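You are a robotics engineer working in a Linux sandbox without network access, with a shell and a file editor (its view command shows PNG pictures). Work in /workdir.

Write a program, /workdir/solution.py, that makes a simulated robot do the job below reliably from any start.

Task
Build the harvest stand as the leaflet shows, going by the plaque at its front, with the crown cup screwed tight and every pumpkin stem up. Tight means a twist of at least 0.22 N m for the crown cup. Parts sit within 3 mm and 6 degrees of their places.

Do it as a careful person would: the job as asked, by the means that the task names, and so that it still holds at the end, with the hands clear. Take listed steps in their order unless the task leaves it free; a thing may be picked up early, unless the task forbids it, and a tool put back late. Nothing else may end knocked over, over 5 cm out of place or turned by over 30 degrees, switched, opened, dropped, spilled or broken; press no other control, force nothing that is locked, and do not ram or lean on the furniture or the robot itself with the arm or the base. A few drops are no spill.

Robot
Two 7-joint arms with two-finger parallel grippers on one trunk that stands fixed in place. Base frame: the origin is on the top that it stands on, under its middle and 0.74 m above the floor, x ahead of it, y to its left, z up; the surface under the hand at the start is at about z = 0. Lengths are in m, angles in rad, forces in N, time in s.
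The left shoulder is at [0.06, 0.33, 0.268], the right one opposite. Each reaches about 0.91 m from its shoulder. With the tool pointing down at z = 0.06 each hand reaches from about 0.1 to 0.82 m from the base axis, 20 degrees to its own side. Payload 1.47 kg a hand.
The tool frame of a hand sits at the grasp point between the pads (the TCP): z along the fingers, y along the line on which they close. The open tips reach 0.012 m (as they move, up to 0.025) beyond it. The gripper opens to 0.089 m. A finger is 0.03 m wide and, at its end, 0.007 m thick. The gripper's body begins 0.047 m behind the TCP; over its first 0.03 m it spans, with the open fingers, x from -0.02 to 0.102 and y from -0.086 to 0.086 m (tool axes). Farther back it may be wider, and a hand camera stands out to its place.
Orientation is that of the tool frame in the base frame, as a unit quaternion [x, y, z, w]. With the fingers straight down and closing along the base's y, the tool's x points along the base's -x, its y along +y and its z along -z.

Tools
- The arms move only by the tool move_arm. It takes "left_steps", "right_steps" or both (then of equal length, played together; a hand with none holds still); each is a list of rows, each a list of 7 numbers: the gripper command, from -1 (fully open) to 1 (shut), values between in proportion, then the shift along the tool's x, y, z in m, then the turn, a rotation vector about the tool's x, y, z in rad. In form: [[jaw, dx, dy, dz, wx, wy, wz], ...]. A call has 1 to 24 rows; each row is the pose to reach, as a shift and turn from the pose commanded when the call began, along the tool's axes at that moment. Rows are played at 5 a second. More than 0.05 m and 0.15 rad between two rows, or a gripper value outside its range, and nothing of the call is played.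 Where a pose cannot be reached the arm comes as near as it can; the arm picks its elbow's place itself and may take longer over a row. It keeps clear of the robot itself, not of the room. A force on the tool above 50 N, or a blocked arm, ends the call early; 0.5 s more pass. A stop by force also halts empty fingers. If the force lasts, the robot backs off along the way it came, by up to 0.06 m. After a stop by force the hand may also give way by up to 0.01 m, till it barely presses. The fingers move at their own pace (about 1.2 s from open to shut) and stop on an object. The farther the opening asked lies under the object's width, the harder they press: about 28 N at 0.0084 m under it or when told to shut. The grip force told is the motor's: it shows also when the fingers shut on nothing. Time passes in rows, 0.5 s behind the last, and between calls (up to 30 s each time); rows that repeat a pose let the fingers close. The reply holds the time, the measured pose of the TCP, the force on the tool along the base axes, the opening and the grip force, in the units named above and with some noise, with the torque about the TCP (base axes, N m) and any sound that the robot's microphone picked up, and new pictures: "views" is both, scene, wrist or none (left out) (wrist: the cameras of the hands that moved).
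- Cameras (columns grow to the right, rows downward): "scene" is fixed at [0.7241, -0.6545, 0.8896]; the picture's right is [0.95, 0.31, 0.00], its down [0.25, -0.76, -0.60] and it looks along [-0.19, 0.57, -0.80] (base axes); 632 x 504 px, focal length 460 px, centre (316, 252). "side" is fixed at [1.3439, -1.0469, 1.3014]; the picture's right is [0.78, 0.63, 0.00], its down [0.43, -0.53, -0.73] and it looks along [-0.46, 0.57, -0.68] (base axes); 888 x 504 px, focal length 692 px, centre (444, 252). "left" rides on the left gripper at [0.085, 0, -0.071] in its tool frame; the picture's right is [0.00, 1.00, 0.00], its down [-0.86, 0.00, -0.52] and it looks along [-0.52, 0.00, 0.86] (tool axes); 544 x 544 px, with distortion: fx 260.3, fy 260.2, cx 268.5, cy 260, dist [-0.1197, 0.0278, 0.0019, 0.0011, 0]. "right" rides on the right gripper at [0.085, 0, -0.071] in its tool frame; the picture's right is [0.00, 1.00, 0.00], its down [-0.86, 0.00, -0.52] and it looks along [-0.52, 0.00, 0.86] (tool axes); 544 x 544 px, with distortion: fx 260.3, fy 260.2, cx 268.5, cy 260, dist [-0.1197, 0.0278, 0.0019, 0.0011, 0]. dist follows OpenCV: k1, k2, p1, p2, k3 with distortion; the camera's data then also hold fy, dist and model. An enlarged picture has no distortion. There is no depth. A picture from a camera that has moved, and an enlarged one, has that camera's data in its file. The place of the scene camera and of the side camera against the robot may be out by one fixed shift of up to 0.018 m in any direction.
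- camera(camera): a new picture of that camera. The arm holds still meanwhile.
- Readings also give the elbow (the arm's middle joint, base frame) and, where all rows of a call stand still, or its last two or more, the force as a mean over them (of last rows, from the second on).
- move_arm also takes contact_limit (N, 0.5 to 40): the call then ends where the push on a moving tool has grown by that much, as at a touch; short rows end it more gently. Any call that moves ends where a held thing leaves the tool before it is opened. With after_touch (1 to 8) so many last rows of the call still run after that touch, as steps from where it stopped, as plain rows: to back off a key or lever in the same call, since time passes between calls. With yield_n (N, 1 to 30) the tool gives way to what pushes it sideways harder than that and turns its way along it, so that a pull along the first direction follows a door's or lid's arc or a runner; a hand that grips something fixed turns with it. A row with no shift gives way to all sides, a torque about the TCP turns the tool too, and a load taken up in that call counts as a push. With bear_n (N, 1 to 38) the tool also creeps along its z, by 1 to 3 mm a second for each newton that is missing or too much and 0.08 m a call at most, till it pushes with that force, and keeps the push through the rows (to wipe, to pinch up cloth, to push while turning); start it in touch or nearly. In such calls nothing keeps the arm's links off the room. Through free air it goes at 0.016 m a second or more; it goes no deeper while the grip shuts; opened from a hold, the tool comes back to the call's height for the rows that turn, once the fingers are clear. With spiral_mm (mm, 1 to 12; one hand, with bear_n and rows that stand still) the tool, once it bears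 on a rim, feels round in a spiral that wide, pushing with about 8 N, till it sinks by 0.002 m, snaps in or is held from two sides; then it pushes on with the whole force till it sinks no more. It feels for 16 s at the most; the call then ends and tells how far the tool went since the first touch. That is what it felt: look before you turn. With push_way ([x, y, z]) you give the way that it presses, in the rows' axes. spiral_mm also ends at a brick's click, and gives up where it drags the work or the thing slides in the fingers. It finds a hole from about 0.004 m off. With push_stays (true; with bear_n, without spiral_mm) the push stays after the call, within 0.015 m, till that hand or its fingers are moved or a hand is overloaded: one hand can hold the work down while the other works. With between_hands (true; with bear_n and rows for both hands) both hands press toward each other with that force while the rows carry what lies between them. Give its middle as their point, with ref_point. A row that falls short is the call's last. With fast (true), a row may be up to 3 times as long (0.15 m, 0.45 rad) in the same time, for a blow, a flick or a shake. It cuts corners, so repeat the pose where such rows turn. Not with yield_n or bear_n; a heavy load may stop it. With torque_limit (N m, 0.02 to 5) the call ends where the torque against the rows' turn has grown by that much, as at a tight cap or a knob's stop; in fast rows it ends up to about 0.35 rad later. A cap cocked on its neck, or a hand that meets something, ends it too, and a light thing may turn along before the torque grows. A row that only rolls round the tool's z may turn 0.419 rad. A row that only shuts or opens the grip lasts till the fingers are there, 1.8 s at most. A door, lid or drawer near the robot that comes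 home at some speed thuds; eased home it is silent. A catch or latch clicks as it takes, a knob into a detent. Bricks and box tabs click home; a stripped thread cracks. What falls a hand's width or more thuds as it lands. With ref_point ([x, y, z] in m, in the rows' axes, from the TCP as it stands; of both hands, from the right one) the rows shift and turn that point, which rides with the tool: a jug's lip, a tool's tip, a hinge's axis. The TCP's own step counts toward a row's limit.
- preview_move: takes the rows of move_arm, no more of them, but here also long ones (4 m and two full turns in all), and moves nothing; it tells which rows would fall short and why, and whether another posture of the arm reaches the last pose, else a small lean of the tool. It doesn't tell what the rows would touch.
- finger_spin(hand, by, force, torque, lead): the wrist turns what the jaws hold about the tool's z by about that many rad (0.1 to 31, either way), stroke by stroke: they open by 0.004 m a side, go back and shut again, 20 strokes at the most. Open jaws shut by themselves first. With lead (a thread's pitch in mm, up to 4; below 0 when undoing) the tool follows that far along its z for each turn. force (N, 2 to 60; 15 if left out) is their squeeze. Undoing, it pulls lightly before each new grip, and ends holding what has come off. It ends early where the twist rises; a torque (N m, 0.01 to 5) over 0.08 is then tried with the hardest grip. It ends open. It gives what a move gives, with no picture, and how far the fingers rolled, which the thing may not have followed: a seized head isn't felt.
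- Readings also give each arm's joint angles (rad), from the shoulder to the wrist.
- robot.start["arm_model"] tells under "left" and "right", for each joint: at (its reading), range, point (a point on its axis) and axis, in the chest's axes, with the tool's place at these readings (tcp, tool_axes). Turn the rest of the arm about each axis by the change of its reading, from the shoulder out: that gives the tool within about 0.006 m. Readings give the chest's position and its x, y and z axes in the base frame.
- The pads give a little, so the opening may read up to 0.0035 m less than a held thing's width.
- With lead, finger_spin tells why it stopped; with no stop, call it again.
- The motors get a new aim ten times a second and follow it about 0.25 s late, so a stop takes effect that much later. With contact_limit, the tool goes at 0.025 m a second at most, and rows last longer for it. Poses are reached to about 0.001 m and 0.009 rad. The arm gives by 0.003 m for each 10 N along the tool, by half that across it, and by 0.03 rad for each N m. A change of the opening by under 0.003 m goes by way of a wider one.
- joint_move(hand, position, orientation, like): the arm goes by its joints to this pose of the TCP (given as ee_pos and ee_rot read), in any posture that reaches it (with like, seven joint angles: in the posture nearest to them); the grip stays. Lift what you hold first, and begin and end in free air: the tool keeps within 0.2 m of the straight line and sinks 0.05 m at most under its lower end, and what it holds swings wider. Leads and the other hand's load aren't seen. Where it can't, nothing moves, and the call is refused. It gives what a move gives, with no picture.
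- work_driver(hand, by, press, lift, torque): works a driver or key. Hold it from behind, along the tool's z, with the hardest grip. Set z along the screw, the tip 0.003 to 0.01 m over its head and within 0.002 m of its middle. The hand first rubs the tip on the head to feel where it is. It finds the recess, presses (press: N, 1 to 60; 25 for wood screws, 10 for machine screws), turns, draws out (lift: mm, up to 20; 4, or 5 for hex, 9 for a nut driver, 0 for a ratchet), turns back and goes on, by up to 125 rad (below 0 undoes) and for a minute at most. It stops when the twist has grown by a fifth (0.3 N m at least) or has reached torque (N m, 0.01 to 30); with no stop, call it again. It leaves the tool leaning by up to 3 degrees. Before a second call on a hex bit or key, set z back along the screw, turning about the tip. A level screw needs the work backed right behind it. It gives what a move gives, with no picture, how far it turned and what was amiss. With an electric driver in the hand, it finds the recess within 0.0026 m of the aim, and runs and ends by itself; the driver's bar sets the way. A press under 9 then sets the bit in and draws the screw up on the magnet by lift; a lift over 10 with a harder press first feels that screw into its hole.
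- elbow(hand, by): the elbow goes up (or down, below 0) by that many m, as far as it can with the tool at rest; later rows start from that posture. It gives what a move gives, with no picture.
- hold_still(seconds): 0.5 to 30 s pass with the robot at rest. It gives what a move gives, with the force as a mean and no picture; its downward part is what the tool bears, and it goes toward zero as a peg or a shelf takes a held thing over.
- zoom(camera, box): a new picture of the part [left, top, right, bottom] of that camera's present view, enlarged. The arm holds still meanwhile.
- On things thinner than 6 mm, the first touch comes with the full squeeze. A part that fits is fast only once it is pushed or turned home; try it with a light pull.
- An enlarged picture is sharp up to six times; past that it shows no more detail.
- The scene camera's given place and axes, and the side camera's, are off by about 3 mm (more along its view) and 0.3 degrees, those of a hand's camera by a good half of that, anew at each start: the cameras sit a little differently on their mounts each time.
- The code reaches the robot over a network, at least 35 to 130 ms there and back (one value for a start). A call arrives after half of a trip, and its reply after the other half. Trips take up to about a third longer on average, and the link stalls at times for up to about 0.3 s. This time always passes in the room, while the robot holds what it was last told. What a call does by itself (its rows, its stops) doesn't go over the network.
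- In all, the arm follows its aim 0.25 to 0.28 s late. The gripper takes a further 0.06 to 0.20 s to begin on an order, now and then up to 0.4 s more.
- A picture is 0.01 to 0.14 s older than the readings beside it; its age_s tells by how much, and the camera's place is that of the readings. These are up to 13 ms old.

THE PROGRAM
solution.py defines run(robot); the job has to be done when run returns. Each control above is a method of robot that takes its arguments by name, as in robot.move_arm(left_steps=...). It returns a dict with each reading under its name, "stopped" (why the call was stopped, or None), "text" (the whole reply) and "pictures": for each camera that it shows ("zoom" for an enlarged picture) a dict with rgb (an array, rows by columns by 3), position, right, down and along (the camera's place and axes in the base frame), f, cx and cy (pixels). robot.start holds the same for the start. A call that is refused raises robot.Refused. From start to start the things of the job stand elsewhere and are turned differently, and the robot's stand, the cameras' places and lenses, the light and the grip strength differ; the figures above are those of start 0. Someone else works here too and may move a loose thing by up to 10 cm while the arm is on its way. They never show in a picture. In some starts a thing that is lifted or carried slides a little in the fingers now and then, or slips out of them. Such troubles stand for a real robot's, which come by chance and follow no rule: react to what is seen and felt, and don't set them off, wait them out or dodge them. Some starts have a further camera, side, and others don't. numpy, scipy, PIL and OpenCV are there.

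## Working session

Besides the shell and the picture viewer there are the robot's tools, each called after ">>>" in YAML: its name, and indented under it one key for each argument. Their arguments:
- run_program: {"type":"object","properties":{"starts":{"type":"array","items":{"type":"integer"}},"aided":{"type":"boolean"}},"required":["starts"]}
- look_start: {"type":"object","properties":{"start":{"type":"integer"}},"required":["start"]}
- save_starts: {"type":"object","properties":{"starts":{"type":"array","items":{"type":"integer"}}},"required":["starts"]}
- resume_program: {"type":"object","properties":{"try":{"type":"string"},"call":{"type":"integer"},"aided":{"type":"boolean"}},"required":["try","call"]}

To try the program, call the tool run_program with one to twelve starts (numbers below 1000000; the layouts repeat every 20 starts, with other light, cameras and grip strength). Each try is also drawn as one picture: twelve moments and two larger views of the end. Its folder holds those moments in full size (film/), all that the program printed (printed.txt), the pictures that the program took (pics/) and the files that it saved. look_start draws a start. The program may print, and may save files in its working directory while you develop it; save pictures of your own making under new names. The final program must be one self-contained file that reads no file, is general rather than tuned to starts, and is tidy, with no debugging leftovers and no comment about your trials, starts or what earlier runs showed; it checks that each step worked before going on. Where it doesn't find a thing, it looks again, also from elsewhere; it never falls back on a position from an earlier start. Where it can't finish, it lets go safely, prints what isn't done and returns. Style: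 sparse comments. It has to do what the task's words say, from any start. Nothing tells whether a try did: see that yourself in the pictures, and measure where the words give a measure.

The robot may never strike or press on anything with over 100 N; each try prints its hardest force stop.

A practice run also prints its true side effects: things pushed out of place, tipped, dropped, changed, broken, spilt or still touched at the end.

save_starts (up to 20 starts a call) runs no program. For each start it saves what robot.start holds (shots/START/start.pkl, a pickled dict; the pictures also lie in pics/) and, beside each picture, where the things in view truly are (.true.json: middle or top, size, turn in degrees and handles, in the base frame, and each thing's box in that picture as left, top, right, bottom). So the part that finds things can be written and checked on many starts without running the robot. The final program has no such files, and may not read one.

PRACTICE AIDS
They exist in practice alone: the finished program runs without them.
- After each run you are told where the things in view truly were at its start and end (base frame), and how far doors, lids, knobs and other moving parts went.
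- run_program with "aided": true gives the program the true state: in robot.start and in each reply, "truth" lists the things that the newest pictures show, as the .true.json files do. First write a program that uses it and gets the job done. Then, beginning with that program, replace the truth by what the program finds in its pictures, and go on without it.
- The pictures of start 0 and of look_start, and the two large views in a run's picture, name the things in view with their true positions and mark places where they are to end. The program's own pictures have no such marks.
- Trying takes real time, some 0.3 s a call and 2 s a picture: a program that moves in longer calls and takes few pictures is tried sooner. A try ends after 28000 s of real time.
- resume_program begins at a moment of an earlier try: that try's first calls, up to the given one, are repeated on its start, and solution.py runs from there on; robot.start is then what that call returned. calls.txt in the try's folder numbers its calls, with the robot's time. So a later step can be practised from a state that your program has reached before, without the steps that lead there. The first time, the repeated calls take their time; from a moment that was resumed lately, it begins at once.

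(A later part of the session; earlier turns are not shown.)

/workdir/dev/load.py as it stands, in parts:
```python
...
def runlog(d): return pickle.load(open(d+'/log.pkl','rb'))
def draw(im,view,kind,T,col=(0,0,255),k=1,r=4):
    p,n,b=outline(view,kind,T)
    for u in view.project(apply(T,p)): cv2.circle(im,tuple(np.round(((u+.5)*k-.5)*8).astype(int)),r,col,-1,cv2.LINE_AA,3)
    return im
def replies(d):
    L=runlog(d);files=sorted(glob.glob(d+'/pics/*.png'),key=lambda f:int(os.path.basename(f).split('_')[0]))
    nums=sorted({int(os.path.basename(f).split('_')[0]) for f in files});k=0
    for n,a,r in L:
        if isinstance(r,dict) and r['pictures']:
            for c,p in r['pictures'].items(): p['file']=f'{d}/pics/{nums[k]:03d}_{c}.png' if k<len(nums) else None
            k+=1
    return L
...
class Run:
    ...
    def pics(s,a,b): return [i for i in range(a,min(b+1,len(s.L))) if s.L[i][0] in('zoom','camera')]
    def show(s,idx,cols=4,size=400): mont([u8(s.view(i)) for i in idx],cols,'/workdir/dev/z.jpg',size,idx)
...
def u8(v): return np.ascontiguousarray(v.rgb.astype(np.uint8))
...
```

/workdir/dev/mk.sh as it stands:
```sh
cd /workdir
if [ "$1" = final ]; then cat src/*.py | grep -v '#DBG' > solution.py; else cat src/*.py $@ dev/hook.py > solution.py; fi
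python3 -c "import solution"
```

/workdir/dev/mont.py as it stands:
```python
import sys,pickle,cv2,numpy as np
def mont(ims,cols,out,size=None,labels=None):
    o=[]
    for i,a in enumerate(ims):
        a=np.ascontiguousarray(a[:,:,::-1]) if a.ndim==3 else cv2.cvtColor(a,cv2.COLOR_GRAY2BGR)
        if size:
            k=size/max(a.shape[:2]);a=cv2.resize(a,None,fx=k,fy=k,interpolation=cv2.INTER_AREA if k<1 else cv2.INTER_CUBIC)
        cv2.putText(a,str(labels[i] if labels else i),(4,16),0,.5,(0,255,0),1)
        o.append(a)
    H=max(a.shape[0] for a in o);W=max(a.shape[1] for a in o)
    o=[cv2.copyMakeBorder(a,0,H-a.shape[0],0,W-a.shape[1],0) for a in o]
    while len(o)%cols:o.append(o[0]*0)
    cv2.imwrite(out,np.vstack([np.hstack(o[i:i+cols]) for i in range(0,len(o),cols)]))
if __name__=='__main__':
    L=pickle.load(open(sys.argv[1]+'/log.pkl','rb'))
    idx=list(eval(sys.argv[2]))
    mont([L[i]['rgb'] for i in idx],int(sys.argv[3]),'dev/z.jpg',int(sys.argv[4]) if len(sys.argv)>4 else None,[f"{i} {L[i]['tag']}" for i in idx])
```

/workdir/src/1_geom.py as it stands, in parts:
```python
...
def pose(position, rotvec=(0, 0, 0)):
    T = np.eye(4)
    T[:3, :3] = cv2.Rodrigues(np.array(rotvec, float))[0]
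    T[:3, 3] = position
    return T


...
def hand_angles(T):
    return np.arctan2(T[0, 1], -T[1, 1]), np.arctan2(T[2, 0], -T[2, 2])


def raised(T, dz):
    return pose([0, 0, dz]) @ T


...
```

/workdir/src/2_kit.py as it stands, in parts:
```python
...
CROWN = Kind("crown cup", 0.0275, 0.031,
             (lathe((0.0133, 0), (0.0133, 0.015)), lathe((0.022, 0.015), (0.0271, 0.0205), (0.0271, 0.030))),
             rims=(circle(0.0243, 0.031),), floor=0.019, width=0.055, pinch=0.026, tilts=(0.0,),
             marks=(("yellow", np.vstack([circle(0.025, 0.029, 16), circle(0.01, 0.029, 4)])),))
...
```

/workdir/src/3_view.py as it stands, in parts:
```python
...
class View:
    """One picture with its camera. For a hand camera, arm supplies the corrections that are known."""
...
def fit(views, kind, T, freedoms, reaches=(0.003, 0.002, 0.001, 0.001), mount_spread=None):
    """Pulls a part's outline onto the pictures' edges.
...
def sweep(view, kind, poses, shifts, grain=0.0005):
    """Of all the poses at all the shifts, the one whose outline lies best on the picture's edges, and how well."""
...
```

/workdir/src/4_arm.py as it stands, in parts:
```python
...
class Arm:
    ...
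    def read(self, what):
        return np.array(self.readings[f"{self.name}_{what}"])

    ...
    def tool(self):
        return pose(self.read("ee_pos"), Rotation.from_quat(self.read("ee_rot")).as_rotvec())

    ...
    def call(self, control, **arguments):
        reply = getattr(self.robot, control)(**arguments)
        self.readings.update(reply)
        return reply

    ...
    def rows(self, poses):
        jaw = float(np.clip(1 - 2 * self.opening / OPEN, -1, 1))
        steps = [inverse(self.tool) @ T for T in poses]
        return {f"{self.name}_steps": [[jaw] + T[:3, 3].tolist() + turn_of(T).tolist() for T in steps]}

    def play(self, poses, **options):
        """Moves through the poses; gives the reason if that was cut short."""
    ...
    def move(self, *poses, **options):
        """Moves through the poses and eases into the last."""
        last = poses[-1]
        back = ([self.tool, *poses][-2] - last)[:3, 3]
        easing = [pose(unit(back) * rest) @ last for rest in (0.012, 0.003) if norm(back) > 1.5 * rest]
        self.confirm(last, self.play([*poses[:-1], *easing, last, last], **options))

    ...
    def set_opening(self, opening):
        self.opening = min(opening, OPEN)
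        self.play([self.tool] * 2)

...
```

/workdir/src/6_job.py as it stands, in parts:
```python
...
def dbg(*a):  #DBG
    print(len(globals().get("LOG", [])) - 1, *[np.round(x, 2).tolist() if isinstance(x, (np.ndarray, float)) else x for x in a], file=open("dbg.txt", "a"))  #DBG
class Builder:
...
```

```bash
cd /workdir && cat runs/011_start4/dbg.txt | cut -c1-200; grep -E "down|spiral|check|REFUS|tilt" runs/011_start5/dbg.txt | cut -c1-160
```

```text
18 calib left 0.94 [0.8, 0.61, 0.64] [482.85, -46.58, 0.0] 0.77 [-0.24, 1.12, 3.65] [-2.09, -0.97, -0.9]
49 calib right 0.99 [0.8, 0.65, 0.61] [482.57, -46.82, 0.0] 0.88 [1.27, -0.06, 1.92] [-2.03, 0.67, -3.1]
65 missing []
65 long spacer left 3.45 tilt 0.7 [-94.23, 0.88]
72   pick [367.93, 376.95, 8.0] 0.92 1.0 free z 8.58
74    gap 36.2 27.8 [-0.27, -0.3, 0.53] [-0.5, -0.1, 0.4]
76    held [0.35, -0.89, -0.8] [-0.32, 0.26, -0.15] 0.99 0.74 36.2
81    support [1.25, 0.42] -0.16 0.97 141
82    held [-0.38, -0.01, -0.39] [-0.22, 0.24, -0.08] 0.98 0.82 36.2
85    held [0.6, 0.23, 0.62] [0.11, -0.44, -0.08] 0.96 0.8 36.2
88    down None [-0.55, -1.28, -0.11] [0.6, 0.5, -0.1]
91    check [-0.72, -1.22] 0.08 1.0 free [-0.73, -1.16, 1.09]
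91 round deck left 3.41 tilt 0.5 [-94.33, 0.72]
98   pick [414.39, 233.11, 8.0] 0.9 0.79 free z 7.33
100    gap 28.0 27.9 [-0.15, 0.21, 0.41] [0.1, -0.4, 1.5]
102    held [-0.07, -0.14, -1.28] [0.57, 1.03, -0.13] 0.75 None 28.0
106    support [0.0, 0.0] 0.0 0.0 0
107    held [-0.33, -0.01, -0.47] [-0.49, -0.25, -0.05] 0.78 None 28.0
110    held [0.04, -0.06, 0.04] [-0.04, -0.02, 0.0] 0.8 None 28.0
113    down stopped in row 2 (le [0.62, 0.77, 70.14] [0.2, 0.8, -1.9]
114    spiral stopped in row 3 (left hand): it sank and bears again, or is held from two sides; the commanded pose is now the measured one [-1.28, -1.03, -1.56] [-0.2, -0.1, -0.5]
117    check [0.03, -0.45] 0.34 0.65 free [-0.13, -0.53, -2.99]
117 candle cup left 0.79 tilt 0.0 [-50.0, -68.93]
123   pick [526.04, 139.73, 8.0] 0.84 0.9 free z 7.72
125    gap 43.2 27.5 [-0.16, -0.07, -0.1] [-0.6, 0.3, -0.1]
127    held [-0.41, -0.32, -0.79] [-0.0, -0.04, 0.0] 0.94 0.77 43.2
131    support [-0.62, -0.07] 0.0 0.65 459
132    held [0.04, 0.03, 0.02] [-0.0, -0.11, 0.0] 0.94 0.79 43.2
134    held [-0.01, -0.03, 0.0] [-0.0, 0.02, -0.0] 0.9 0.79 43.2
139    down None [-0.92, -0.4, -0.26] [0.6, -0.2, 2.0]
142    check [-0.45, -0.36] 0.0 0.84 free [-0.14, -1.14, 1.43]
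142 candle cup left 0.61 tilt 0.0 [-50.0, -68.93]
148   pick [531.88, 214.43, 8.0] 0.83 0.88 free z 7.59
150    gap 43.4 27.9 [-0.93, 1.15, -0.9] [0.4, 0.6, 0.2]
152    held [-0.83, -0.33, -0.72] [0.0, 0.06, 0.0] 0.93 0.78 43.4
157    support [-0.79, 0.63] 0.26 0.61 135
158    held [0.16, 0.02, 0.13] [0.0, -0.16, 0.0] 0.92 0.8 43.4
160    held [-0.04, -0.02, 0.02] [-0.0, 0.1, -0.0] 0.91 0.81 43.4
164    down None [1.12, -0.6, 0.33] [-1.2, -0.4, 2.0]
167    check [1.55, -0.09] -0.0 0.85 free [1.84, -0.86, 1.48]
167 candle left 0.61 tilt 0.0 [-40.0, -78.67]
173   pick [537.27, 287.21, 8.0] 0.89 0.98 free z 7.73
175    gap 29.7 27.6 [0.06, 1.27, -0.2] [-0.1, 0.4, 0.1]
177    held [-0.6, -0.35, -0.96] [0.0, 0.05, 0.0] 0.95 0.81 29.7
181    support [0.52, -0.84] -0.0 0.75 237
182    held [0.11, -0.03, 0.06] [-0.0, 0.02, 0.0] 0.96 0.83 29.7
184    held [0.0, -0.0, -0.01] [-0.0, -0.01, 0.0] 0.96 0.82 29.7
190    down None [-0.18, -0.37, 0.29] [0.9, -0.6, 0.8]
193    check [0.31, 0.21] -0.0 0.9 free [0.49, -0.73, 1.62]
193 candle left 0.53 tilt 0.0 [0.0, -78.67]
198   pick [522.12, 350.7, 8.0] 0.96 0.95 free z 8.15
200    gap 30.1 28.3 [0.08, 1.7, -0.4] [-0.2, -0.1, 0.1]
202    held [-0.63, -0.31, -0.85] [-0.0, -0.28, -0.0] 0.97 0.83 30.1
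208    support [0.21, -0.05] -0.0 0.74 226
209    held [0.05, -0.04, -0.05] [-0.0, -0.08, 0.0] 0.96 0.84 30.1
211    held [0.07, -0.01, 0.06] [0.0, -0.04, -0.0] 0.95 0.83 30.1
216    down None [0.48, -0.61, 0.18] [0.0, -0.6, 0.7]
219    check [1.15, 0.06] -0.0 0.92 free [1.32, -0.9, 1.67]
219 orange pumpkin left 0.72 tilt 0.0 [-60.0, 1.33]
226   pick [600.59, 129.04, 8.0] 0.95 0.91 free z 6.39
228    gap 42.8 27.9 [0.8, 0.1, 0.1] [-0.4, 0.6, 0.1]
230    held [0.16, -0.13, -0.17] [-0.0, 0.0, 0.0] 0.79 0.67 42.8
234    support [-0.58, -1.31] 0.72 0.69 99
235    held [-0.05, 0.06, 0.05] [-0.0, -0.0, 0.0] 0.85 0.68 42.8
237    held [0.09, 0.01, -0.09] [-0.0, -0.0, 0.0] 0.81 0.73 42.8
244    down None [0.48, 0.06, 0.59] [-1.2, 0.5, 1.7]
247    check [0.44, -0.06] 0.0 0.89 free [0.5, -0.14, -0.27]
247 orange pumpkin left 0.87 tilt 0.0 [-60.0, -167.95]
252   pick [606.33, 202.45, 8.0] 0.93 0.78 free z 8.09
254    gap 42.7 27.9 [-0.01, 2.11, 0.0] [-0.3, 0.4, -0.1]
256    held [-0.01, -0.61, 0.01] [0.0, 0.0, 0.0] 0.86 0.61 42.7
261    support [2.33, 0.48] -0.06 0.71 93
262    held [0.08, -0.23, -0.08] [-0.0, -0.0, 0.0] 0.8 0.71 42.7
264    held [0.03, -0.15, -0.03] [0.0, 0.0, 0.0] 0.81 0.73 42.7
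269    down None [-0.26, 0.29, 0.61] [0.1, -1.8, 2.1]
272    check [1.07, 0.51] 0.0 0.89 free [0.53, 0.18, 1.57]
272 short spacer left 2.16 tilt 0.0 [-4.76, 0.72]
278   pick [438.64, 372.04, 8.0] 0.83 0.99 free z 7.16
280    gap 27.9 27.4 [0.09, 0.54, 1.1] [-0.2, -0.1, 1.2]
282    held [-1.17, -0.36, -1.16] [0.12, -0.39, -0.09] 0.96 0.74 27.9
286    support [-0.78, -0.32] 0.07 0.92 84
287    held [0.18, 0.09, 0.3] [0.08, 0.03, -0.1] 0.93 0.81 27.9
290    held [-0.05, 0.06, -0.1] [0.06, -0.04, -0.07] 0.94 0.8 27.9
292    down None [-0.75, -0.85, -1.14] [-1.9, -0.4, 0.5]
295    check [-0.03, 0.27] 0.35 1.0 free [0.08, 0.26, 0.16]
295 crown cup left 0.64 tilt 0.0 [50.0, -39.21]
300   pick [610.83, 356.63, 8.0] 0.92 0.98 free z 5.02
302    gap 53.5 28.1 [-1.46, 0.01, -1.4] [0.3, 0.8, -0.2]
304    held [-1.03, 0.02, -1.67] [0.0, -0.88, 0.0] 0.8 0.84 53.5
308    support [0.0, 0.0] 0.0 0.0 4
309    held [-3.3, -0.22, -2.34] [0.0, 4.15, -0.0] 0.75 0.81 53.5
311    held [2.86, -0.05, 3.61] [-0.0, -2.94, -0.0] 0.91 0.79 53.5
313    down stopped in row 3 (le [-1.0, -0.59, 6.59] [-1.4, -1.6, 0.2]
65 long spacer left 3.41 tilt 0.7 [-87.42, -1.47]
92    down stopped in row 13 (l [0.06, 0.37, 0.33] [-0.5, -0.4, 0.4]
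95    check [0.53, 0.15] 0.29 1.0 free [0.46, 0.1, 1.77]
95 round deck left 3.39 tilt 0.5 [-87.48, -1.59]
118    down stopped in row 8 (le [-0.27, 0.43, -0.86] [-0.6, 0.1, -1.8]
121    check [0.8, 0.32] -0.04 0.69 free [0.71, 0.34, -2.33]
121 candle cup left 1.01 tilt 0.0 [-40.0, -71.63]
141    down None [0.08, 0.42, 0.41] [-0.1, -0.2, 2.1]
144    check [0.23, 0.37] -0.0 0.85 free [1.26, -2.79, 4.53]
144 candle cup left 0.6 tilt 0.0 [-40.0, -71.62]
164    down stopped in row 4 (le [1.24, -0.23, 1.04] [-0.4, -0.3, 1.3]
167    check [1.24, 0.66] 0.0 0.79 free [1.63, -0.58, 2.1]
167 candle left 0.59 tilt 0.0 [-30.0, -81.39]
191    down None [0.1, -0.32, 0.51] [-0.6, 0.4, 2.8]
194    check [0.47, 0.54] 0.0 0.92 free [0.61, -0.45, 1.7]
194 candle left 0.52 tilt 0.0 [0.0, -81.39]
215    down None [-0.11, 0.81, 0.11] [-0.6, 0.1, 2.5]
218    check [0.45, 1.98] 0.0 0.9 free [0.58, 0.93, 1.7]
218 orange pumpkin left 0.7 tilt 0.0 [-50.0, -1.39]
237    down None [-0.06, -0.81, 0.71] [-0.3, 0.0, 2.5]
240    check [-0.83, -0.39] -0.0 0.89 free [-0.09, -0.19, 1.27]
240 orange pumpkin left 0.86 tilt 0.0 [-50.0, -171.19]
264    down None [0.69, -1.07, 1.03] [-0.3, 0.5, 3.0]
267    check [1.24, -0.98] -0.0 0.9 free [0.88, -1.17, 1.03]
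267 short spacer left 2.12 tilt 0.0 [2.51, -1.59]
292    down stopped in row 2 (le [0.53, 0.44, 45.49] [-0.7, -0.2, 0.3]
293    spiral stopped in row 3 (left hand): it sank and bears again, or is held from two sides; the commanded pose is now the measured one [-1.97, 0.64, -1.51] 
296    check [-0.11, 0.21] 0.2 0.99 free [0.15, 0.2, 0.48]
296 crown cup left 0.61 tilt 0.0 [-40.0, -41.57]
316    down stopped in row 4 (le [-1.5, 0.26, 4.79] [-1.4, 1.0, -3.1]
```

View /workdir/runs/011_start4/film.png

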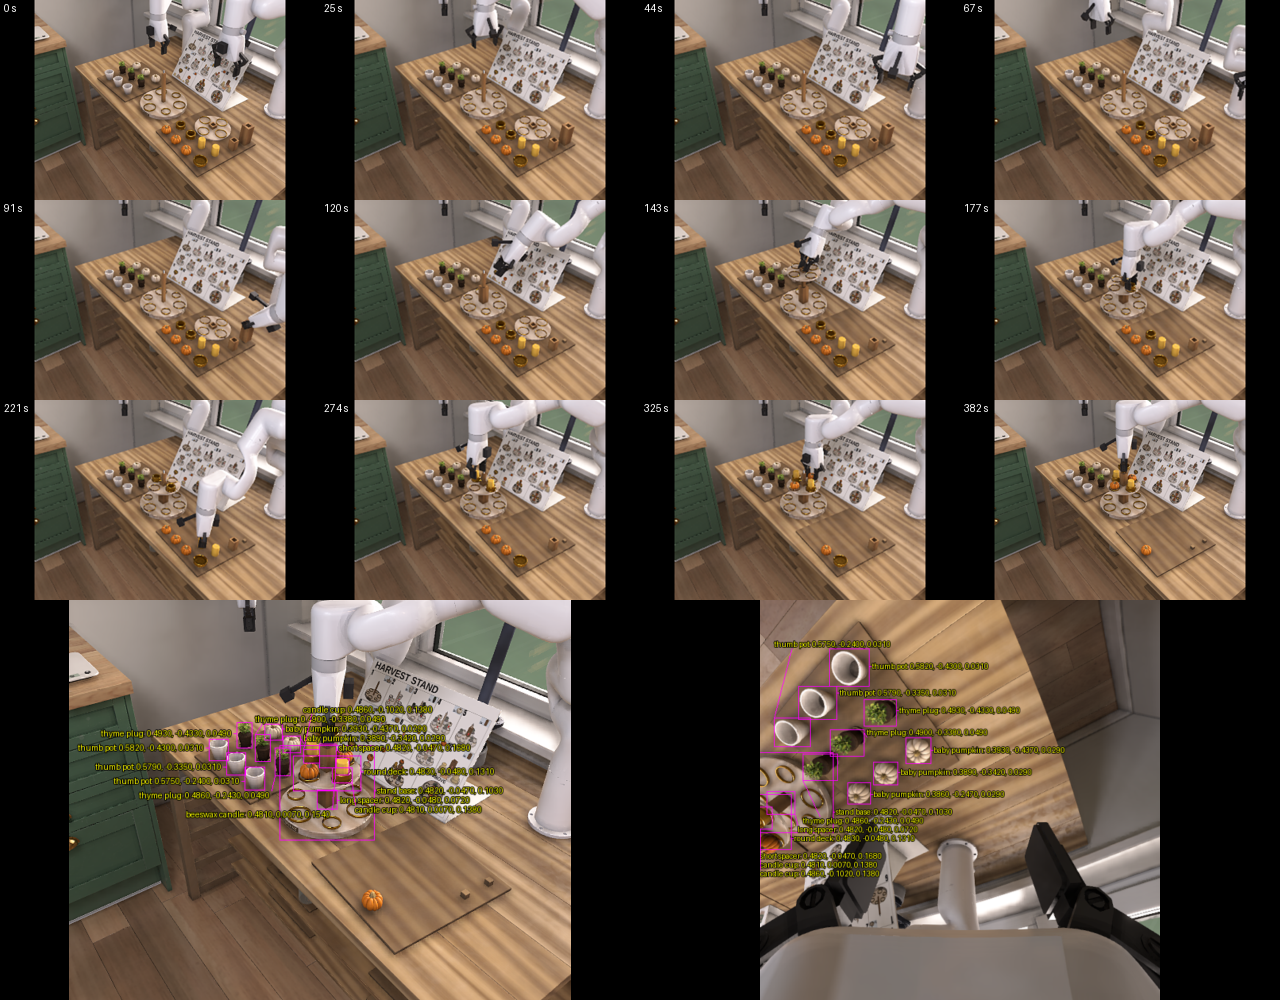

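```bash
cd /workdir/dev && cat > t.py <<'EOF'
from load import *
R=Run('011_start4');R.show(R.pics(295,313),4,400)
EOF
python3 t.py
cat > job2.py <<'EOF'

def run(robot):
    b=Builder(robot);arm=b.arms[0];arm.opening=0
    T0=arm.tool
    def rep(r): print(r['stopped'],'|',{k:v for k,v in r.items() if k not in robot.start and 'stopped' not in k},np.round((arm.tool-T0)[:3,3]*1000,1),arm.read('ft_force'),arm.read('ft_torque'),arm.gap,r['time_s'])
    rep(arm.call('move_arm',**arm.rows([arm.tool]*3),bear_n=6,spiral_mm=2))
    for k in range(4):
        r=arm.call('finger_spin',hand='left',by=6.3,lead=2,torque=0.3);rep(r)
        if r['stopped']:break
    arm.call('camera',camera='left')
EOF
cd ..; sh dev/mk.sh dev/job2.py
```

```text
(no output)
```

View /workdir/dev/z.jpg

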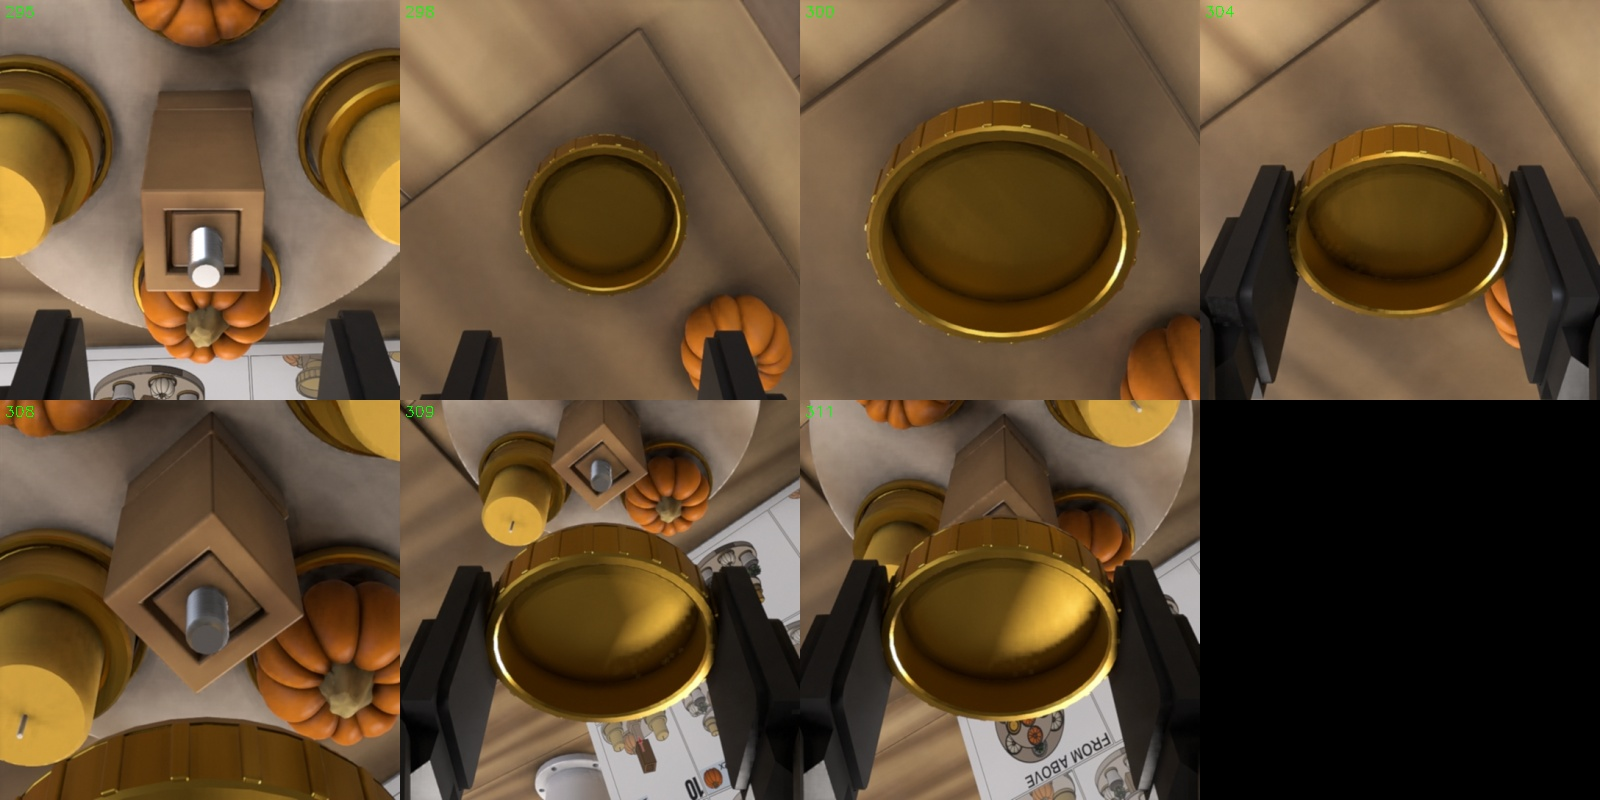

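>>> resume_program:
  try: "011_start4"
  call: 313
  aided: true

```text
start 4: the program ran to its end; ended at 504 s after 10 calls; force stops 0; side effects: none; picture: runs/012_start4/film.png
truly, at the start (base frame, m): stand base middle [0.482, -0.047, 0.103], turned 91.0 degrees; thumb pot middle [0.582, -0.43, 0.031], turned 92.0 degrees; thyme plug middle [0.493, -0.433, 0.049], turned 92.0 degrees; baby pumpkin middle [0.393, -0.437, 0.029], turned 92.0 degrees; thumb pot middle [0.579, -0.335, 0.031], turned 92.0 degrees; thyme plug middle [0.49, -0.338, 0.049], turned 92.0 degrees; baby pumpkin middle [0.389, -0.342, 0.029], turned 132.0 degrees; thumb pot middle [0.575, -0.24, 0.031], turned 92.0 degrees; thyme plug middle [0.486, -0.243, 0.049], turned 92.0 degrees; baby pumpkin middle [0.386, -0.247, 0.029], turned 172.0 degrees; long spacer middle [0.368, 0.377, 0.056], turned 86.0 degrees; short spacer middle [0.438, 0.372, 0.033], turned 86.0 degrees; round deck middle [0.414, 0.233, 0.02], turned 86.0 degrees; candle cup middle [0.526, 0.14, 0.019], turned 86.0 degrees; beeswax candle middle [0.537, 0.287, 0.031], turned 86.0 degrees; candle cup middle [0.531, 0.215, 0.019], turned 86.0 degrees
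truly, at the end (base frame, m): stand base middle [0.482, -0.047, 0.103], turned 91.0 degrees; thumb pot middle [0.582, -0.43, 0.031], turned 92.0 degrees; thyme plug middle [0.493, -0.433, 0.049], turned 92.0 degrees; baby pumpkin middle [0.393, -0.437, 0.029], turned 92.0 degrees; thumb pot middle [0.579, -0.335, 0.031], turned 92.0 degrees; thyme plug middle [0.49, -0.338, 0.049], turned 92.0 degrees; baby pumpkin middle [0.389, -0.342, 0.029], turned 132.0 degrees; thumb pot middle [0.575, -0.24, 0.031], turned 92.0 degrees; thyme plug middle [0.486, -0.243, 0.049], turned 92.0 degrees; baby pumpkin middle [0.386, -0.247, 0.029], turned 172.0 degrees; long spacer middle [0.482, -0.048, 0.072], turned -179.0 degrees; short spacer middle [0.482, -0.047, 0.168], turned 91.0 degrees; round deck middle [0.483, -0.048, 0.131], turned -178.0 degrees; candle cup middle [0.481, 0.007, 0.138], turned 68.0 degrees; beeswax candle middle [0.481, 0.007, 0.154], turned 48.0 degrees; candle cup middle [0.486, -0.102, 0.138], turned 67.0 degrees
stopped in row 3 (left hand): it sank and bears again, or is held from two sides; the commanded pose is now the measured one | {'the left tool went since the first touch': [-0.0002, 0.0002, -0.0001]} [-0.3  0.1  0. ] [ 0.  -1.5  0.3] [ 0.    0.06 -0.02] 0.0538 389.6
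None | {'fingers rolled': 6.301, 'strokes': 4} [ 0.4 -0.4 -1.9] [0.5 0.  1.2] [ 0.   -0.01 -0.02] 0.0668 417.6
None | {'fingers rolled': 6.301, 'strokes': 4} [-0.3  0.5 -3. ] [0.1 0.8 0.1] [-0.02 -0.05 -0.01] 0.0674 446.4
None | {'fingers rolled': 6.301, 'strokes': 4} [ 0.5 -0.2 -4.9] [-1.1 -0.2  0. ] [0.   0.04 0.03] 0.0669 475.6
None | {'fingers rolled': 6.301, 'strokes': 4} [ 0.7  0.2 -8.2] [0.  0.7 0.4] [-0.03  0.04  0.03] 0.0676 504.2
real 98 cpu 0
```

```bash
cd /workdir/dev && cat > t.py <<'EOF'
from load import *
R=Run('011_start4')
L=replies('/workdir/runs/012_start4')
print(os.listdir('/workdir/runs/012_start4/pics'))
print(L[2][2]['text'])
p=dict(L[-1][2]['pictures']['left']);p['rgb']=cv2.imread(sorted(glob.glob('/workdir/runs/012_start4/pics/*left.png'))[-1])[:,:,::-1].copy()
R.rd.update(L[-2][2])
v=View(p,R.arms['left'])
base=R.state['parts'][0][1];print(base[:3,3],v.tool[:3,3])
T,s=sweep(v,CROWN,[raised(base,0.193)],np.array([[x,y,z] for x in(-.0005,0,.0005) for y in (-.0005,0,.0005) for z in np.arange(-.005,.015,.0005)]));print(T[:3,3]*1000,s)
T,m=fit([v],CROWN,T,np.diag([.0005,.0005,.005,0,0,0])[:3],(.001,)*3);print(T[:3,3]*1000,m)
im=cv2.resize(u8(v),None,fx=2,fy=2);draw(im,v,CROWN,T,k=2);cv2.imwrite('z.jpg',im[200:900,200:900,::-1])
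EOF
python3 t.py
```

```text
['357_right.png', '356_left.json', '368_left.json', '358_scene.png', '368_left.png', '357_right.json', '356_left.png', '358_scene.json']
time_s: 417.6
left_ee_pos: [0.4823, -0.0471, 0.2379]
left_ee_rot: [0.937, -0.348, 0.007, 0.01]
left_ft_force: [0.5, 0.0, 1.2]
left_mean force: [0.06, -0.08, 0.07]
left_ft_torque: [0.0, -0.01, -0.02]
left_finger_gap: 0.0668
left_finger_force: 0.1
left_joint angles: [0.59, 0.305, 0.157, 1.63, -0.037, 1.189, 0.042]
left_elbow: [0.1685, 0.2472, 0.5318]
right_ee_pos: [0.3919, -0.5338, 0.3399]
right_ee_rot: [0.963, -0.271, 0.0, -0.002]
right_ft_force: [0.0, -0.6, -0.5]
right_mean force: [0.04, 0.08, 0.22]
right_ft_torque: [-0.04, -0.02, 0.01]
right_finger_gap: 0.0889
right_finger_force: 0.1
right_joint angles: [-0.538, -0.3, -0.014, 2.026, 0.0, 1.417, -0.002]
right_elbow: [0.0275, -0.3102, 0.5631]
chest position: [0.0001, 0.0, 0.268]
chest axes: [[1.0, 0.0, 0.0], [0.0, 1.0, 0.0], [0.0, 0.0, 1.0]]
fingers rolled: 6.301
strokes: 4
[ 0.48 -0.05  0.  ] [ 0.48 -0.05  0.23]
[483.04 -47.23 195.5 ] 0.7985104322433472
[482.86 -47.18 194.97] 0.7982456088066101
```

View /workdir/dev/z.jpg

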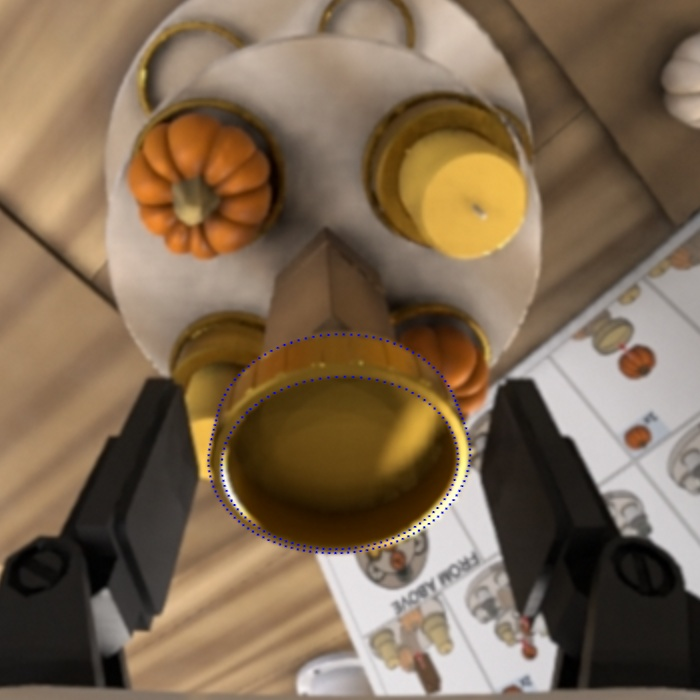

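```bash
cd /workdir/dev && cat > job2.py <<'EOF'

def run(robot):
    b=Builder(robot);arm=b.arms[0];arm.opening=0
    T0=arm.tool
    def rep(r): print(r['stopped'],'|',{k:v for k,v in r.items() if k not in robot.start and 'stopped' not in k},np.round((arm.tool-T0)[:3,3]*1000,1),round(hand_angles(arm.tool)[0],3),arm.read('ft_force'),arm.read('ft_torque'),arm.gap,r['time_s'])
    for k in range(2):
        r=arm.call('finger_spin',hand='left',by=31,lead=1.25,torque=0.3);rep(r)
        if r['stopped']:break
    print(r['text'].split('time_s')[0],r['text'].split('chest axes')[1][50:])
    arm.call('camera',camera='left')
    arm.set_opening(0)
    rep(arm.call('hold_still',seconds=0.5))
    for lim in (0.15,0.25):
        T=arm.tool
        rep(arm.call('move_arm',**arm.rows([T@pose([0,0,0],[0,0,0.02*k]) for k in range(1,25)]),torque_limit=lim))
        rep(arm.call('hold_still',seconds=0.5))
        arm.set_opening(0.065);arm.set_opening(0)
    arm.set_opening(0.07)
    arm.call('camera',camera='left')
EOF
cd ..; sh dev/mk.sh dev/job2.py; tail -3 runs/012_start4/calls.txt
```

```text
321 475.6 s finger_spin
322 504.2 s finger_spin
323 504.3 s camera
```

>>> resume_program:
  try: "011_start4"
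  call: 313

```text
start 4: the program ran to its end; ended at 531 s after 19 calls; force stops 0; side effects: none; picture: runs/013_start4/film.png
truly, at the start (base frame, m): stand base middle [0.482, -0.047, 0.103], turned 91.0 degrees; thumb pot middle [0.582, -0.43, 0.031], turned 92.0 degrees; thyme plug middle [0.493, -0.433, 0.049], turned 92.0 degrees; baby pumpkin middle [0.393, -0.437, 0.029], turned 92.0 degrees; thumb pot middle [0.579, -0.335, 0.031], turned 92.0 degrees; thyme plug middle [0.49, -0.338, 0.049], turned 92.0 degrees; baby pumpkin middle [0.389, -0.342, 0.029], turned 132.0 degrees; thumb pot middle [0.575, -0.24, 0.031], turned 92.0 degrees; thyme plug middle [0.486, -0.243, 0.049], turned 92.0 degrees; baby pumpkin middle [0.386, -0.247, 0.029], turned 172.0 degrees; long spacer middle [0.368, 0.377, 0.056], turned 86.0 degrees; short spacer middle [0.438, 0.372, 0.033], turned 86.0 degrees; round deck middle [0.414, 0.233, 0.02], turned 86.0 degrees; candle cup middle [0.526, 0.14, 0.019], turned 86.0 degrees; beeswax candle middle [0.537, 0.287, 0.031], turned 86.0 degrees; candle cup middle [0.531, 0.215, 0.019], turned 86.0 degrees
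truly, at the end (base frame, m): stand base middle [0.482, -0.047, 0.103], turned 91.0 degrees; thumb pot middle [0.582, -0.43, 0.031], turned 92.0 degrees; thyme plug middle [0.493, -0.433, 0.049], turned 92.0 degrees; baby pumpkin middle [0.393, -0.437, 0.029], turned 92.0 degrees; thumb pot middle [0.579, -0.335, 0.031], turned 92.0 degrees; thyme plug middle [0.49, -0.338, 0.049], turned 92.0 degrees; baby pumpkin middle [0.389, -0.342, 0.029], turned 132.0 degrees; thumb pot middle [0.575, -0.24, 0.031], turned 92.0 degrees; thyme plug middle [0.486, -0.243, 0.049], turned 92.0 degrees; baby pumpkin middle [0.386, -0.247, 0.029], turned 172.0 degrees; long spacer middle [0.482, -0.048, 0.072], turned -179.0 degrees; short spacer middle [0.482, -0.047, 0.168], turned 91.0 degrees; round deck middle [0.483, -0.048, 0.131], turned -178.0 degrees; candle cup middle [0.481, 0.007, 0.138], turned 68.0 degrees; beeswax candle middle [0.481, 0.007, 0.154], turned 48.0 degrees; candle cup middle [0.486, -0.102, 0.138], turned 67.0 degrees
None | {'fingers rolled': 18.5, 'strokes': 7} [ 0.8 -0.7 -3.5] 2.798 [ 0.6 -0.4 -0.6] [0.01 0.   0.  ] 0.0679 447.5
None | {'fingers rolled': 15.882, 'strokes': 6} [ 0.5 -0.6 -6.2] 2.616 [-0.2 -0.4  0.5] [-0.02  0.01  0.  ] 0.0679 509.1
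 0]]
fingers rolled: 15.882
strokes: 6
None | {} [ 0.5 -0.7 -6.2] 2.616 [-1.3 -0.6  0.2] [ 0.31 -0.2  -0.02] 0.0534 511.7
None | {} [ 0.5 -0.8 -6.5] 2.138 [-0.1  1.   0.8] [-0.17  0.27 -0.04] 0.0534 517.1
None | {} [ 0.5 -0.8 -6.5] 2.138 [-1.2  0.7  0.7] [ 0.22 -0.11 -0.07] 0.0534 518.1
None | {'left hand out of reach, approached as far as the arm can': 'row 21 (row 21: joint 7 at its end (1 is at the shoulder); short by 0.002 m and 0.07 rad)'} [ 0.2 -0.8 -5.8] 1.791 [ 4.1 -5.7  0.7] [-0.09 -0.23  0.  ] 0.0534 525.6
None | {} [ 0.2 -0.8 -5.8] 1.791 [ 4.2 -5.1  0.1] [-0.08 -0.23 -0.03] 0.0534 526.7
real 143 cpu 0
```

>>> resume_program:
  try: "013_start4"
  call: 319

```text
start 4: the program ran to its end; ended at 559 s after 18 calls; force stops 0; side effects: none; picture: runs/014_start4/film.png
truly, at the start (base frame, m): stand base middle [0.482, -0.047, 0.103], turned 91.0 degrees; thumb pot middle [0.582, -0.43, 0.031], turned 92.0 degrees; thyme plug middle [0.493, -0.433, 0.049], turned 92.0 degrees; baby pumpkin middle [0.393, -0.437, 0.029], turned 92.0 degrees; thumb pot middle [0.579, -0.335, 0.031], turned 92.0 degrees; thyme plug middle [0.49, -0.338, 0.049], turned 92.0 degrees; baby pumpkin middle [0.389, -0.342, 0.029], turned 132.0 degrees; thumb pot middle [0.575, -0.24, 0.031], turned 92.0 degrees; thyme plug middle [0.486, -0.243, 0.049], turned 92.0 degrees; baby pumpkin middle [0.386, -0.247, 0.029], turned 172.0 degrees; long spacer middle [0.368, 0.377, 0.056], turned 86.0 degrees; short spacer middle [0.438, 0.372, 0.033], turned 86.0 degrees; round deck middle [0.414, 0.233, 0.02], turned 86.0 degrees; candle cup middle [0.526, 0.14, 0.019], turned 86.0 degrees; beeswax candle middle [0.537, 0.287, 0.031], turned 86.0 degrees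; candle cup middle [0.531, 0.215, 0.019], turned 86.0 degrees
truly, at the end (base frame, m): stand base middle [0.482, -0.047, 0.103], turned 91.0 degrees; thumb pot middle [0.582, -0.43, 0.031], turned 92.0 degrees; thyme plug middle [0.493, -0.433, 0.049], turned 92.0 degrees; baby pumpkin middle [0.393, -0.437, 0.029], turned 92.0 degrees; thumb pot middle [0.579, -0.335, 0.031], turned 92.0 degrees; thyme plug middle [0.49, -0.338, 0.049], turned 92.0 degrees; baby pumpkin middle [0.389, -0.342, 0.029], turned 132.0 degrees; thumb pot middle [0.575, -0.24, 0.031], turned 92.0 degrees; thyme plug middle [0.486, -0.243, 0.049], turned 92.0 degrees; baby pumpkin middle [0.386, -0.247, 0.029], turned 172.0 degrees; long spacer middle [0.482, -0.048, 0.071], turned -179.0 degrees; short spacer middle [0.482, -0.047, 0.168], turned 91.0 degrees; round deck middle [0.482, -0.047, 0.131], turned -178.0 degrees; candle cup middle [0.481, 0.007, 0.138], turned 67.0 degrees; beeswax candle middle [0.481, 0.007, 0.154], turned 47.0 degrees; candle cup middle [0.485, -0.102, 0.138], turned 67.0 degrees
the twist at the wrist rose to the torque asked for | {} [0.1 0.  0.9] -0.072 [ 0.1  0.1 -0.1] [ 0.03 -0.02  0.01] 0.0677 544.8
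 0]]
fingers rolled: 3.63
strokes: 4
stopped: the twist at the wrist rose to the torque asked for
None | {} [0.1 0.  0.9] -0.074 [-0.4  0.4  1.5] [0.36 0.05 0.07] 0.052 547.5
stopped in row 2 (left hand): the torque grew by the amount asked; the commanded pose is now the measured one | {"left joints allow a turn about the tool's z of": [4.189, -2.443]} [0.1 0.  0.8] -0.082 [-1.7  0.4  1.7] [ 0.58  0.02 -0.12] 0.052 548.4
None | {} [0.1 0.  0.8] -0.078 [0.9 0.8 0.8] [-0.45 -0.05  0.08] 0.052 549.5
stopped in row 3 (left hand): the torque grew by the amount asked; the commanded pose is now the measured one | {"left joints allow a turn about the tool's z of": [4.189, -2.443]} [0.  0.  0.8] -0.088 [ 0.8 -0.7 -0.4] [ 0.36  0.03 -0.34] 0.0518 553.7
None | {} [0.  0.  0.8] -0.082 [-0.5  1.   0.1] [-0.51  0.03  0.1 ] 0.0518 554.8
real 54 cpu 0
```

```bash
cd /workdir/dev && cat > job2.py <<'EOF'

def run(robot):
    b=Builder(robot);arm=b.arms[0]
    def tq():
        t=np.array([arm.call('hold_still',seconds=0.5)['left_ft_torque'] for _ in range(8)]);return np.round(t[:,2].mean(),3),np.round(t.std(0),2)
    def rep(r): print(r['stopped'],'|',{k:v for k,v in r.items() if k not in robot.start and 'stopped' not in k},round(hand_angles(arm.tool)[0],3),tq(),arm.gap)
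    arm.call('zoom',camera='left',box=[190,240,350,400])
    arm.set_opening(0)
    for k in range(22):
        r=arm.call('move_arm',left_steps=[[1,0,0,0,0,0,0.004 if k<6 else 0.04]]*2);rep(r)
    arm.set_opening(0.07)
    arm.call('camera',camera='left')
EOF
cd ..; sh dev/mk.sh dev/job2.py; grep -n spin runs/014_start4/calls.txt
```

```text
318:318 447.5 s finger_spin
319:319 509.1 s finger_spin
324:324 544.8 s finger_spin
```

>>> resume_program:
  try: "014_start4"
  call: 324

```text
start 4: the program ran to its end; ended at 760 s after 206 calls; force stops 0; side effects: none; picture: runs/015_start4/film.png
truly, at the start (base frame, m): stand base middle [0.482, -0.047, 0.103], turned 91.0 degrees; thumb pot middle [0.582, -0.43, 0.031], turned 92.0 degrees; thyme plug middle [0.493, -0.433, 0.049], turned 92.0 degrees; baby pumpkin middle [0.393, -0.437, 0.029], turned 92.0 degrees; thumb pot middle [0.579, -0.335, 0.031], turned 92.0 degrees; thyme plug middle [0.49, -0.338, 0.049], turned 92.0 degrees; baby pumpkin middle [0.389, -0.342, 0.029], turned 132.0 degrees; thumb pot middle [0.575, -0.24, 0.031], turned 92.0 degrees; thyme plug middle [0.486, -0.243, 0.049], turned 92.0 degrees; baby pumpkin middle [0.386, -0.247, 0.029], turned 172.0 degrees; long spacer middle [0.368, 0.377, 0.056], turned 86.0 degrees; short spacer middle [0.438, 0.372, 0.033], turned 86.0 degrees; round deck middle [0.414, 0.233, 0.02], turned 86.0 degrees; candle cup middle [0.526, 0.14, 0.019], turned 86.0 degrees; beeswax candle middle [0.537, 0.287, 0.031], turned 86.0 degrees; candle cup middle [0.531, 0.215, 0.019], turned 86.0 degrees
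truly, at the end (base frame, m): stand base middle [0.482, -0.047, 0.103], turned 91.0 degrees; thumb pot middle [0.582, -0.43, 0.031], turned 92.0 degrees; thyme plug middle [0.493, -0.433, 0.049], turned 92.0 degrees; baby pumpkin middle [0.393, -0.437, 0.029], turned 92.0 degrees; thumb pot middle [0.579, -0.335, 0.031], turned 92.0 degrees; thyme plug middle [0.49, -0.338, 0.049], turned 92.0 degrees; baby pumpkin middle [0.389, -0.342, 0.029], turned 132.0 degrees; thumb pot middle [0.575, -0.24, 0.031], turned 92.0 degrees; thyme plug middle [0.486, -0.243, 0.049], turned 92.0 degrees; baby pumpkin middle [0.386, -0.247, 0.029], turned 172.0 degrees; long spacer middle [0.482, -0.048, 0.071], turned -179.0 degrees; short spacer middle [0.482, -0.047, 0.168], turned 90.0 degrees; round deck middle [0.482, -0.047, 0.131], turned -178.0 degrees; candle cup middle [0.481, 0.007, 0.138], turned 67.0 degrees; beeswax candle middle [0.481, 0.007, 0.154], turned 47.0 degrees; candle cup middle [0.485, -0.102, 0.138], turned 66.0 degrees
.109), array([0.19, 0.1 , 0.16])) 0.0519
None | {"left joints allow a turn about the tool's z of": [4.189, -2.443]} -0.088 (np.float64(-0.111), array([0.21, 0.02, 0.06])) 0.0519
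None | {"left joints allow a turn about the tool's z of": [4.189, -2.443]} -0.092 (np.float64(0.089), array([0.16, 0.07, 0.11])) 0.0519
None | {"left joints allow a turn about the tool's z of": [3.84, -2.443]} -0.128 (np.float64(0.086), array([0.19, 0.1 , 0.1 ])) 0.0522
None | {"left joints allow a turn about the tool's z of": [3.84, -2.443]} -0.166 (np.float64(0.096), array([0.17, 0.09, 0.1 ])) 0.0522
None | {"left joints allow a turn about the tool's z of": [4.189, -2.618]} -0.204 (np.float64(0.235), array([0.06, 0.08, 0.14])) 0.0522
None | {"left joints allow a turn about the tool's z of": [4.014, -2.618]} -0.243 (np.float64(0.098), array([0.08, 0.1 , 0.09])) 0.0522
None | {"left joints allow a turn about the tool's z of": [3.665, -2.618]} -0.279 (np.float64(0.275), array([0.16, 0.16, 0.25])) 0.0522
None | {"left joints allow a turn about the tool's z of": [3.665, -2.618]} -0.325 (np.float64(0.292), array([0.18, 0.15, 0.18])) 0.0522
None | {"left joints allow a turn about the tool's z of": [4.014, -2.793]} -0.354 (np.float64(0.444), array([0.06, 0.05, 0.22])) 0.0522
None | {"left joints allow a turn about the tool's z of": [3.84, -2.793]} -0.394 (np.float64(0.418), array([0.08, 0.08, 0.14])) 0.0526
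None | {"left joints allow a turn about the tool's z of": [3.84, -2.793]} -0.436 (np.float64(0.332), array([0.05, 0.07, 0.07])) 0.0533
None | {"left joints allow a turn about the tool's z of": [3.491, -2.793]} -0.483 (np.float64(0.292), array([0.07, 0.09, 0.11])) 0.0533
None | {"left joints allow a turn about the tool's z of": [3.84, -2.793]} -0.522 (np.float64(0.298), array([0.08, 0.09, 0.1 ])) 0.0536
None | {"left joints allow a turn about the tool's z of": [3.84, -2.967]} -0.566 (np.float64(0.188), array([0.08, 0.1 , 0.16])) 0.0536
None | {"left joints allow a turn about the tool's z of": [3.665, -2.967]} -0.614 (np.float64(0.066), array([0.13, 0.14, 0.15])) 0.0539
None | {"left joints allow a turn about the tool's z of": [3.316, -2.967]} -0.643 (np.float64(0.13), array([0.08, 0.09, 0.15])) 0.0539
None | {"left joints allow a turn about the tool's z of": [3.316, -2.967]} -0.692 (np.float64(-0.026), array([0.13, 0.13, 0.21])) 0.0539
None | {"left joints allow a turn about the tool's z of": [3.665, -3.142]} -0.732 (np.float64(-0.135), array([0.11, 0.11, 0.16])) 0.0534
real 292 cpu 0
```

```bash
cd /workdir/dev && cat > t.py <<'EOF'
from load import *
L=runlog('/workdir/runs/015_start4')
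row=[]
for n,a,r in L[2:]:
    if n=='move_arm':
        print(row);row=[round(hand_angles(pose([0,0,0],Rotation.from_quat(r['left_ee_rot']).as_rotvec()))[0].item(),3),r['left_finger_gap'],r['left_finger_force'],r.get('left_mean force'),'|']
    if 'left_ft_torque' in r: row.append(r['left_ft_torque'][2])
print([k for k in L[5][2]])
EOF
python3 t.py
```

```text
[]
[-0.074, 0.0519, 27.7, [-0.07, 0.06, 0.39], '|', 0.25]
[-0.076, 0.0519, 27.4, None, '|', -0.1, 0.19, 0.01, -0.21, -0.09, 0.18, 0.14, 0.19, -0.09]
[-0.082, 0.0519, 27.6, None, '|', -0.24, -0.22, -0.28, -0.22, -0.21, 0.16, 0.21, -0.16, -0.07]
[-0.082, 0.0519, 27.2, None, '|', -0.15, 0.2, -0.04, -0.16, 0.03, -0.1, 0.25, -0.19, 0.21]
[-0.086, 0.0519, 27.2, None, '|', 0.38, 0.31, 0.14, 0.2, 0.3, 0.03, 0.15, -0.12, -0.14]
[-0.088, 0.0519, 27.6, None, '|', 0.06, -0.08, -0.19, 0.0, -0.18, -0.1, -0.13, -0.05, -0.16]
[-0.092, 0.0519, 27.6, None, '|', 0.39, 0.17, 0.19, 0.18, -0.11, 0.07, -0.05, 0.09, 0.17]
[-0.128, 0.0519, 27.4, None, '|', 0.12, 0.14, 0.21, -0.01, -0.03, 0.22, 0.0, 0.0, 0.16]
[-0.166, 0.0522, 27.5, None, '|', 0.08, 0.16, 0.0, 0.08, 0.21, -0.06, 0.26, 0.01, 0.11]
[-0.204, 0.0522, 27.8, None, '|', 0.55, 0.49, 0.13, 0.32, -0.03, 0.26, 0.17, 0.25, 0.29]
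[-0.243, 0.0522, 28.2, None, '|', 0.41, 0.19, 0.22, 0.07, 0.15, 0.08, -0.07, -0.01, 0.15]
[-0.279, 0.0522, 27.5, None, '|', 0.44, 0.45, 0.63, 0.48, -0.02, -0.08, 0.35, 0.0, 0.39]
[-0.325, 0.0522, 27.6, None, '|', 0.66, 0.4, 0.55, 0.06, 0.18, 0.25, 0.36, 0.04, 0.5]
[-0.354, 0.0522, 27.5, None, '|', 0.86, 0.77, 0.68, 0.58, 0.16, 0.1, 0.32, 0.5, 0.44]
[-0.394, 0.0526, 28.0, None, '|', 0.69, 0.45, 0.58, 0.49, 0.6, 0.42, 0.13, 0.31, 0.36]
[-0.436, 0.0533, 28.5, None, '|', 0.48, 0.42, 0.29, 0.35, 0.43, 0.23, 0.23, 0.37, 0.34]
[-0.483, 0.0533, 28.1, None, '|', 0.53, 0.46, 0.36, 0.45, 0.23, 0.3, 0.17, 0.22, 0.15]
[-0.522, 0.0536, 27.7, None, '|', 0.55, 0.35, 0.45, 0.27, 0.33, 0.07, 0.35, 0.33, 0.23]
[-0.566, 0.0536, 28.3, None, '|', 0.39, 0.38, 0.29, 0.23, 0.24, 0.29, 0.22, -0.06, -0.09]
[-0.614, 0.0539, 27.6, None, '|', 0.14, 0.25, -0.08, -0.09, 0.02, 0.25, -0.01, 0.28, -0.09]
[-0.643, 0.0539, 27.9, None, '|', 0.37, 0.35, 0.13, 0.3, -0.13, -0.02, 0.03, 0.2, 0.18]
[-0.692, 0.0539, 28.2, None, '|', 0.2, 0.27, 0.28, -0.2, -0.04, 0.14, -0.26, -0.26, -0.14]
[-0.732, 0.0534, 28.2, None, '|', 0.13, -0.13, -0.28, 0.09, 0.09, -0.32, -0.21, 0.0, -0.32]
['stopped', 'text', 'time_s', 'left_ee_pos', 'left_ee_rot', 'left_ft_force', 'left_mean force', 'left_ft_torque', 'left_finger_gap', 'left_finger_force', 'left_joint angles', 'left_elbow', 'right_ee_pos', 'right_ee_rot', 'right_ft_force', 'right_mean force', 'right_ft_torque', 'right_finger_gap', 'right_finger_force', 'right_joint angles', 'right_elbow', 'chest position', 'chest axes', 'pictures']
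```

```bash
cd /workdir/dev && cat > job2.py <<'EOF'

def run(robot):
    b=Builder(robot);arm=b.arms[0]
    def tq():
        t=np.array([arm.call('hold_still',seconds=0.5)['left_ft_torque'] for _ in range(5)]);return np.round(t[:,2].mean(),3).item(),np.round(t.std(0),2).tolist()
    def rep(r): dbg(r['stopped'],'|',{k:v for k,v in r.items() if k not in robot.start and 'stopped' not in k},round(hand_angles(arm.tool)[0],3),arm.gap)
    T0=arm.tool
    def pic():
        arm.opening=0.075;arm.move(T0);arm.call('zoom',camera='left',box=[190,240,350,400])
    pic()
    for o in (0.052,0.050,0.048,0.046,0.043):
        arm.opening=o;arm.play([T0]*3);dbg(o,arm.gap,arm.read('finger_force'),tq())
    pic()
    for t in (0.3,0.35,0.4,0.5,0.6,0.8,1.0,1.5):
        dbg(t);rep(arm.call('finger_spin',hand='left',by=1.0,lead=1.25,torque=t));pic()
EOF
cd ..; sh dev/mk.sh dev/job2.py
```

```text
(no output)
```

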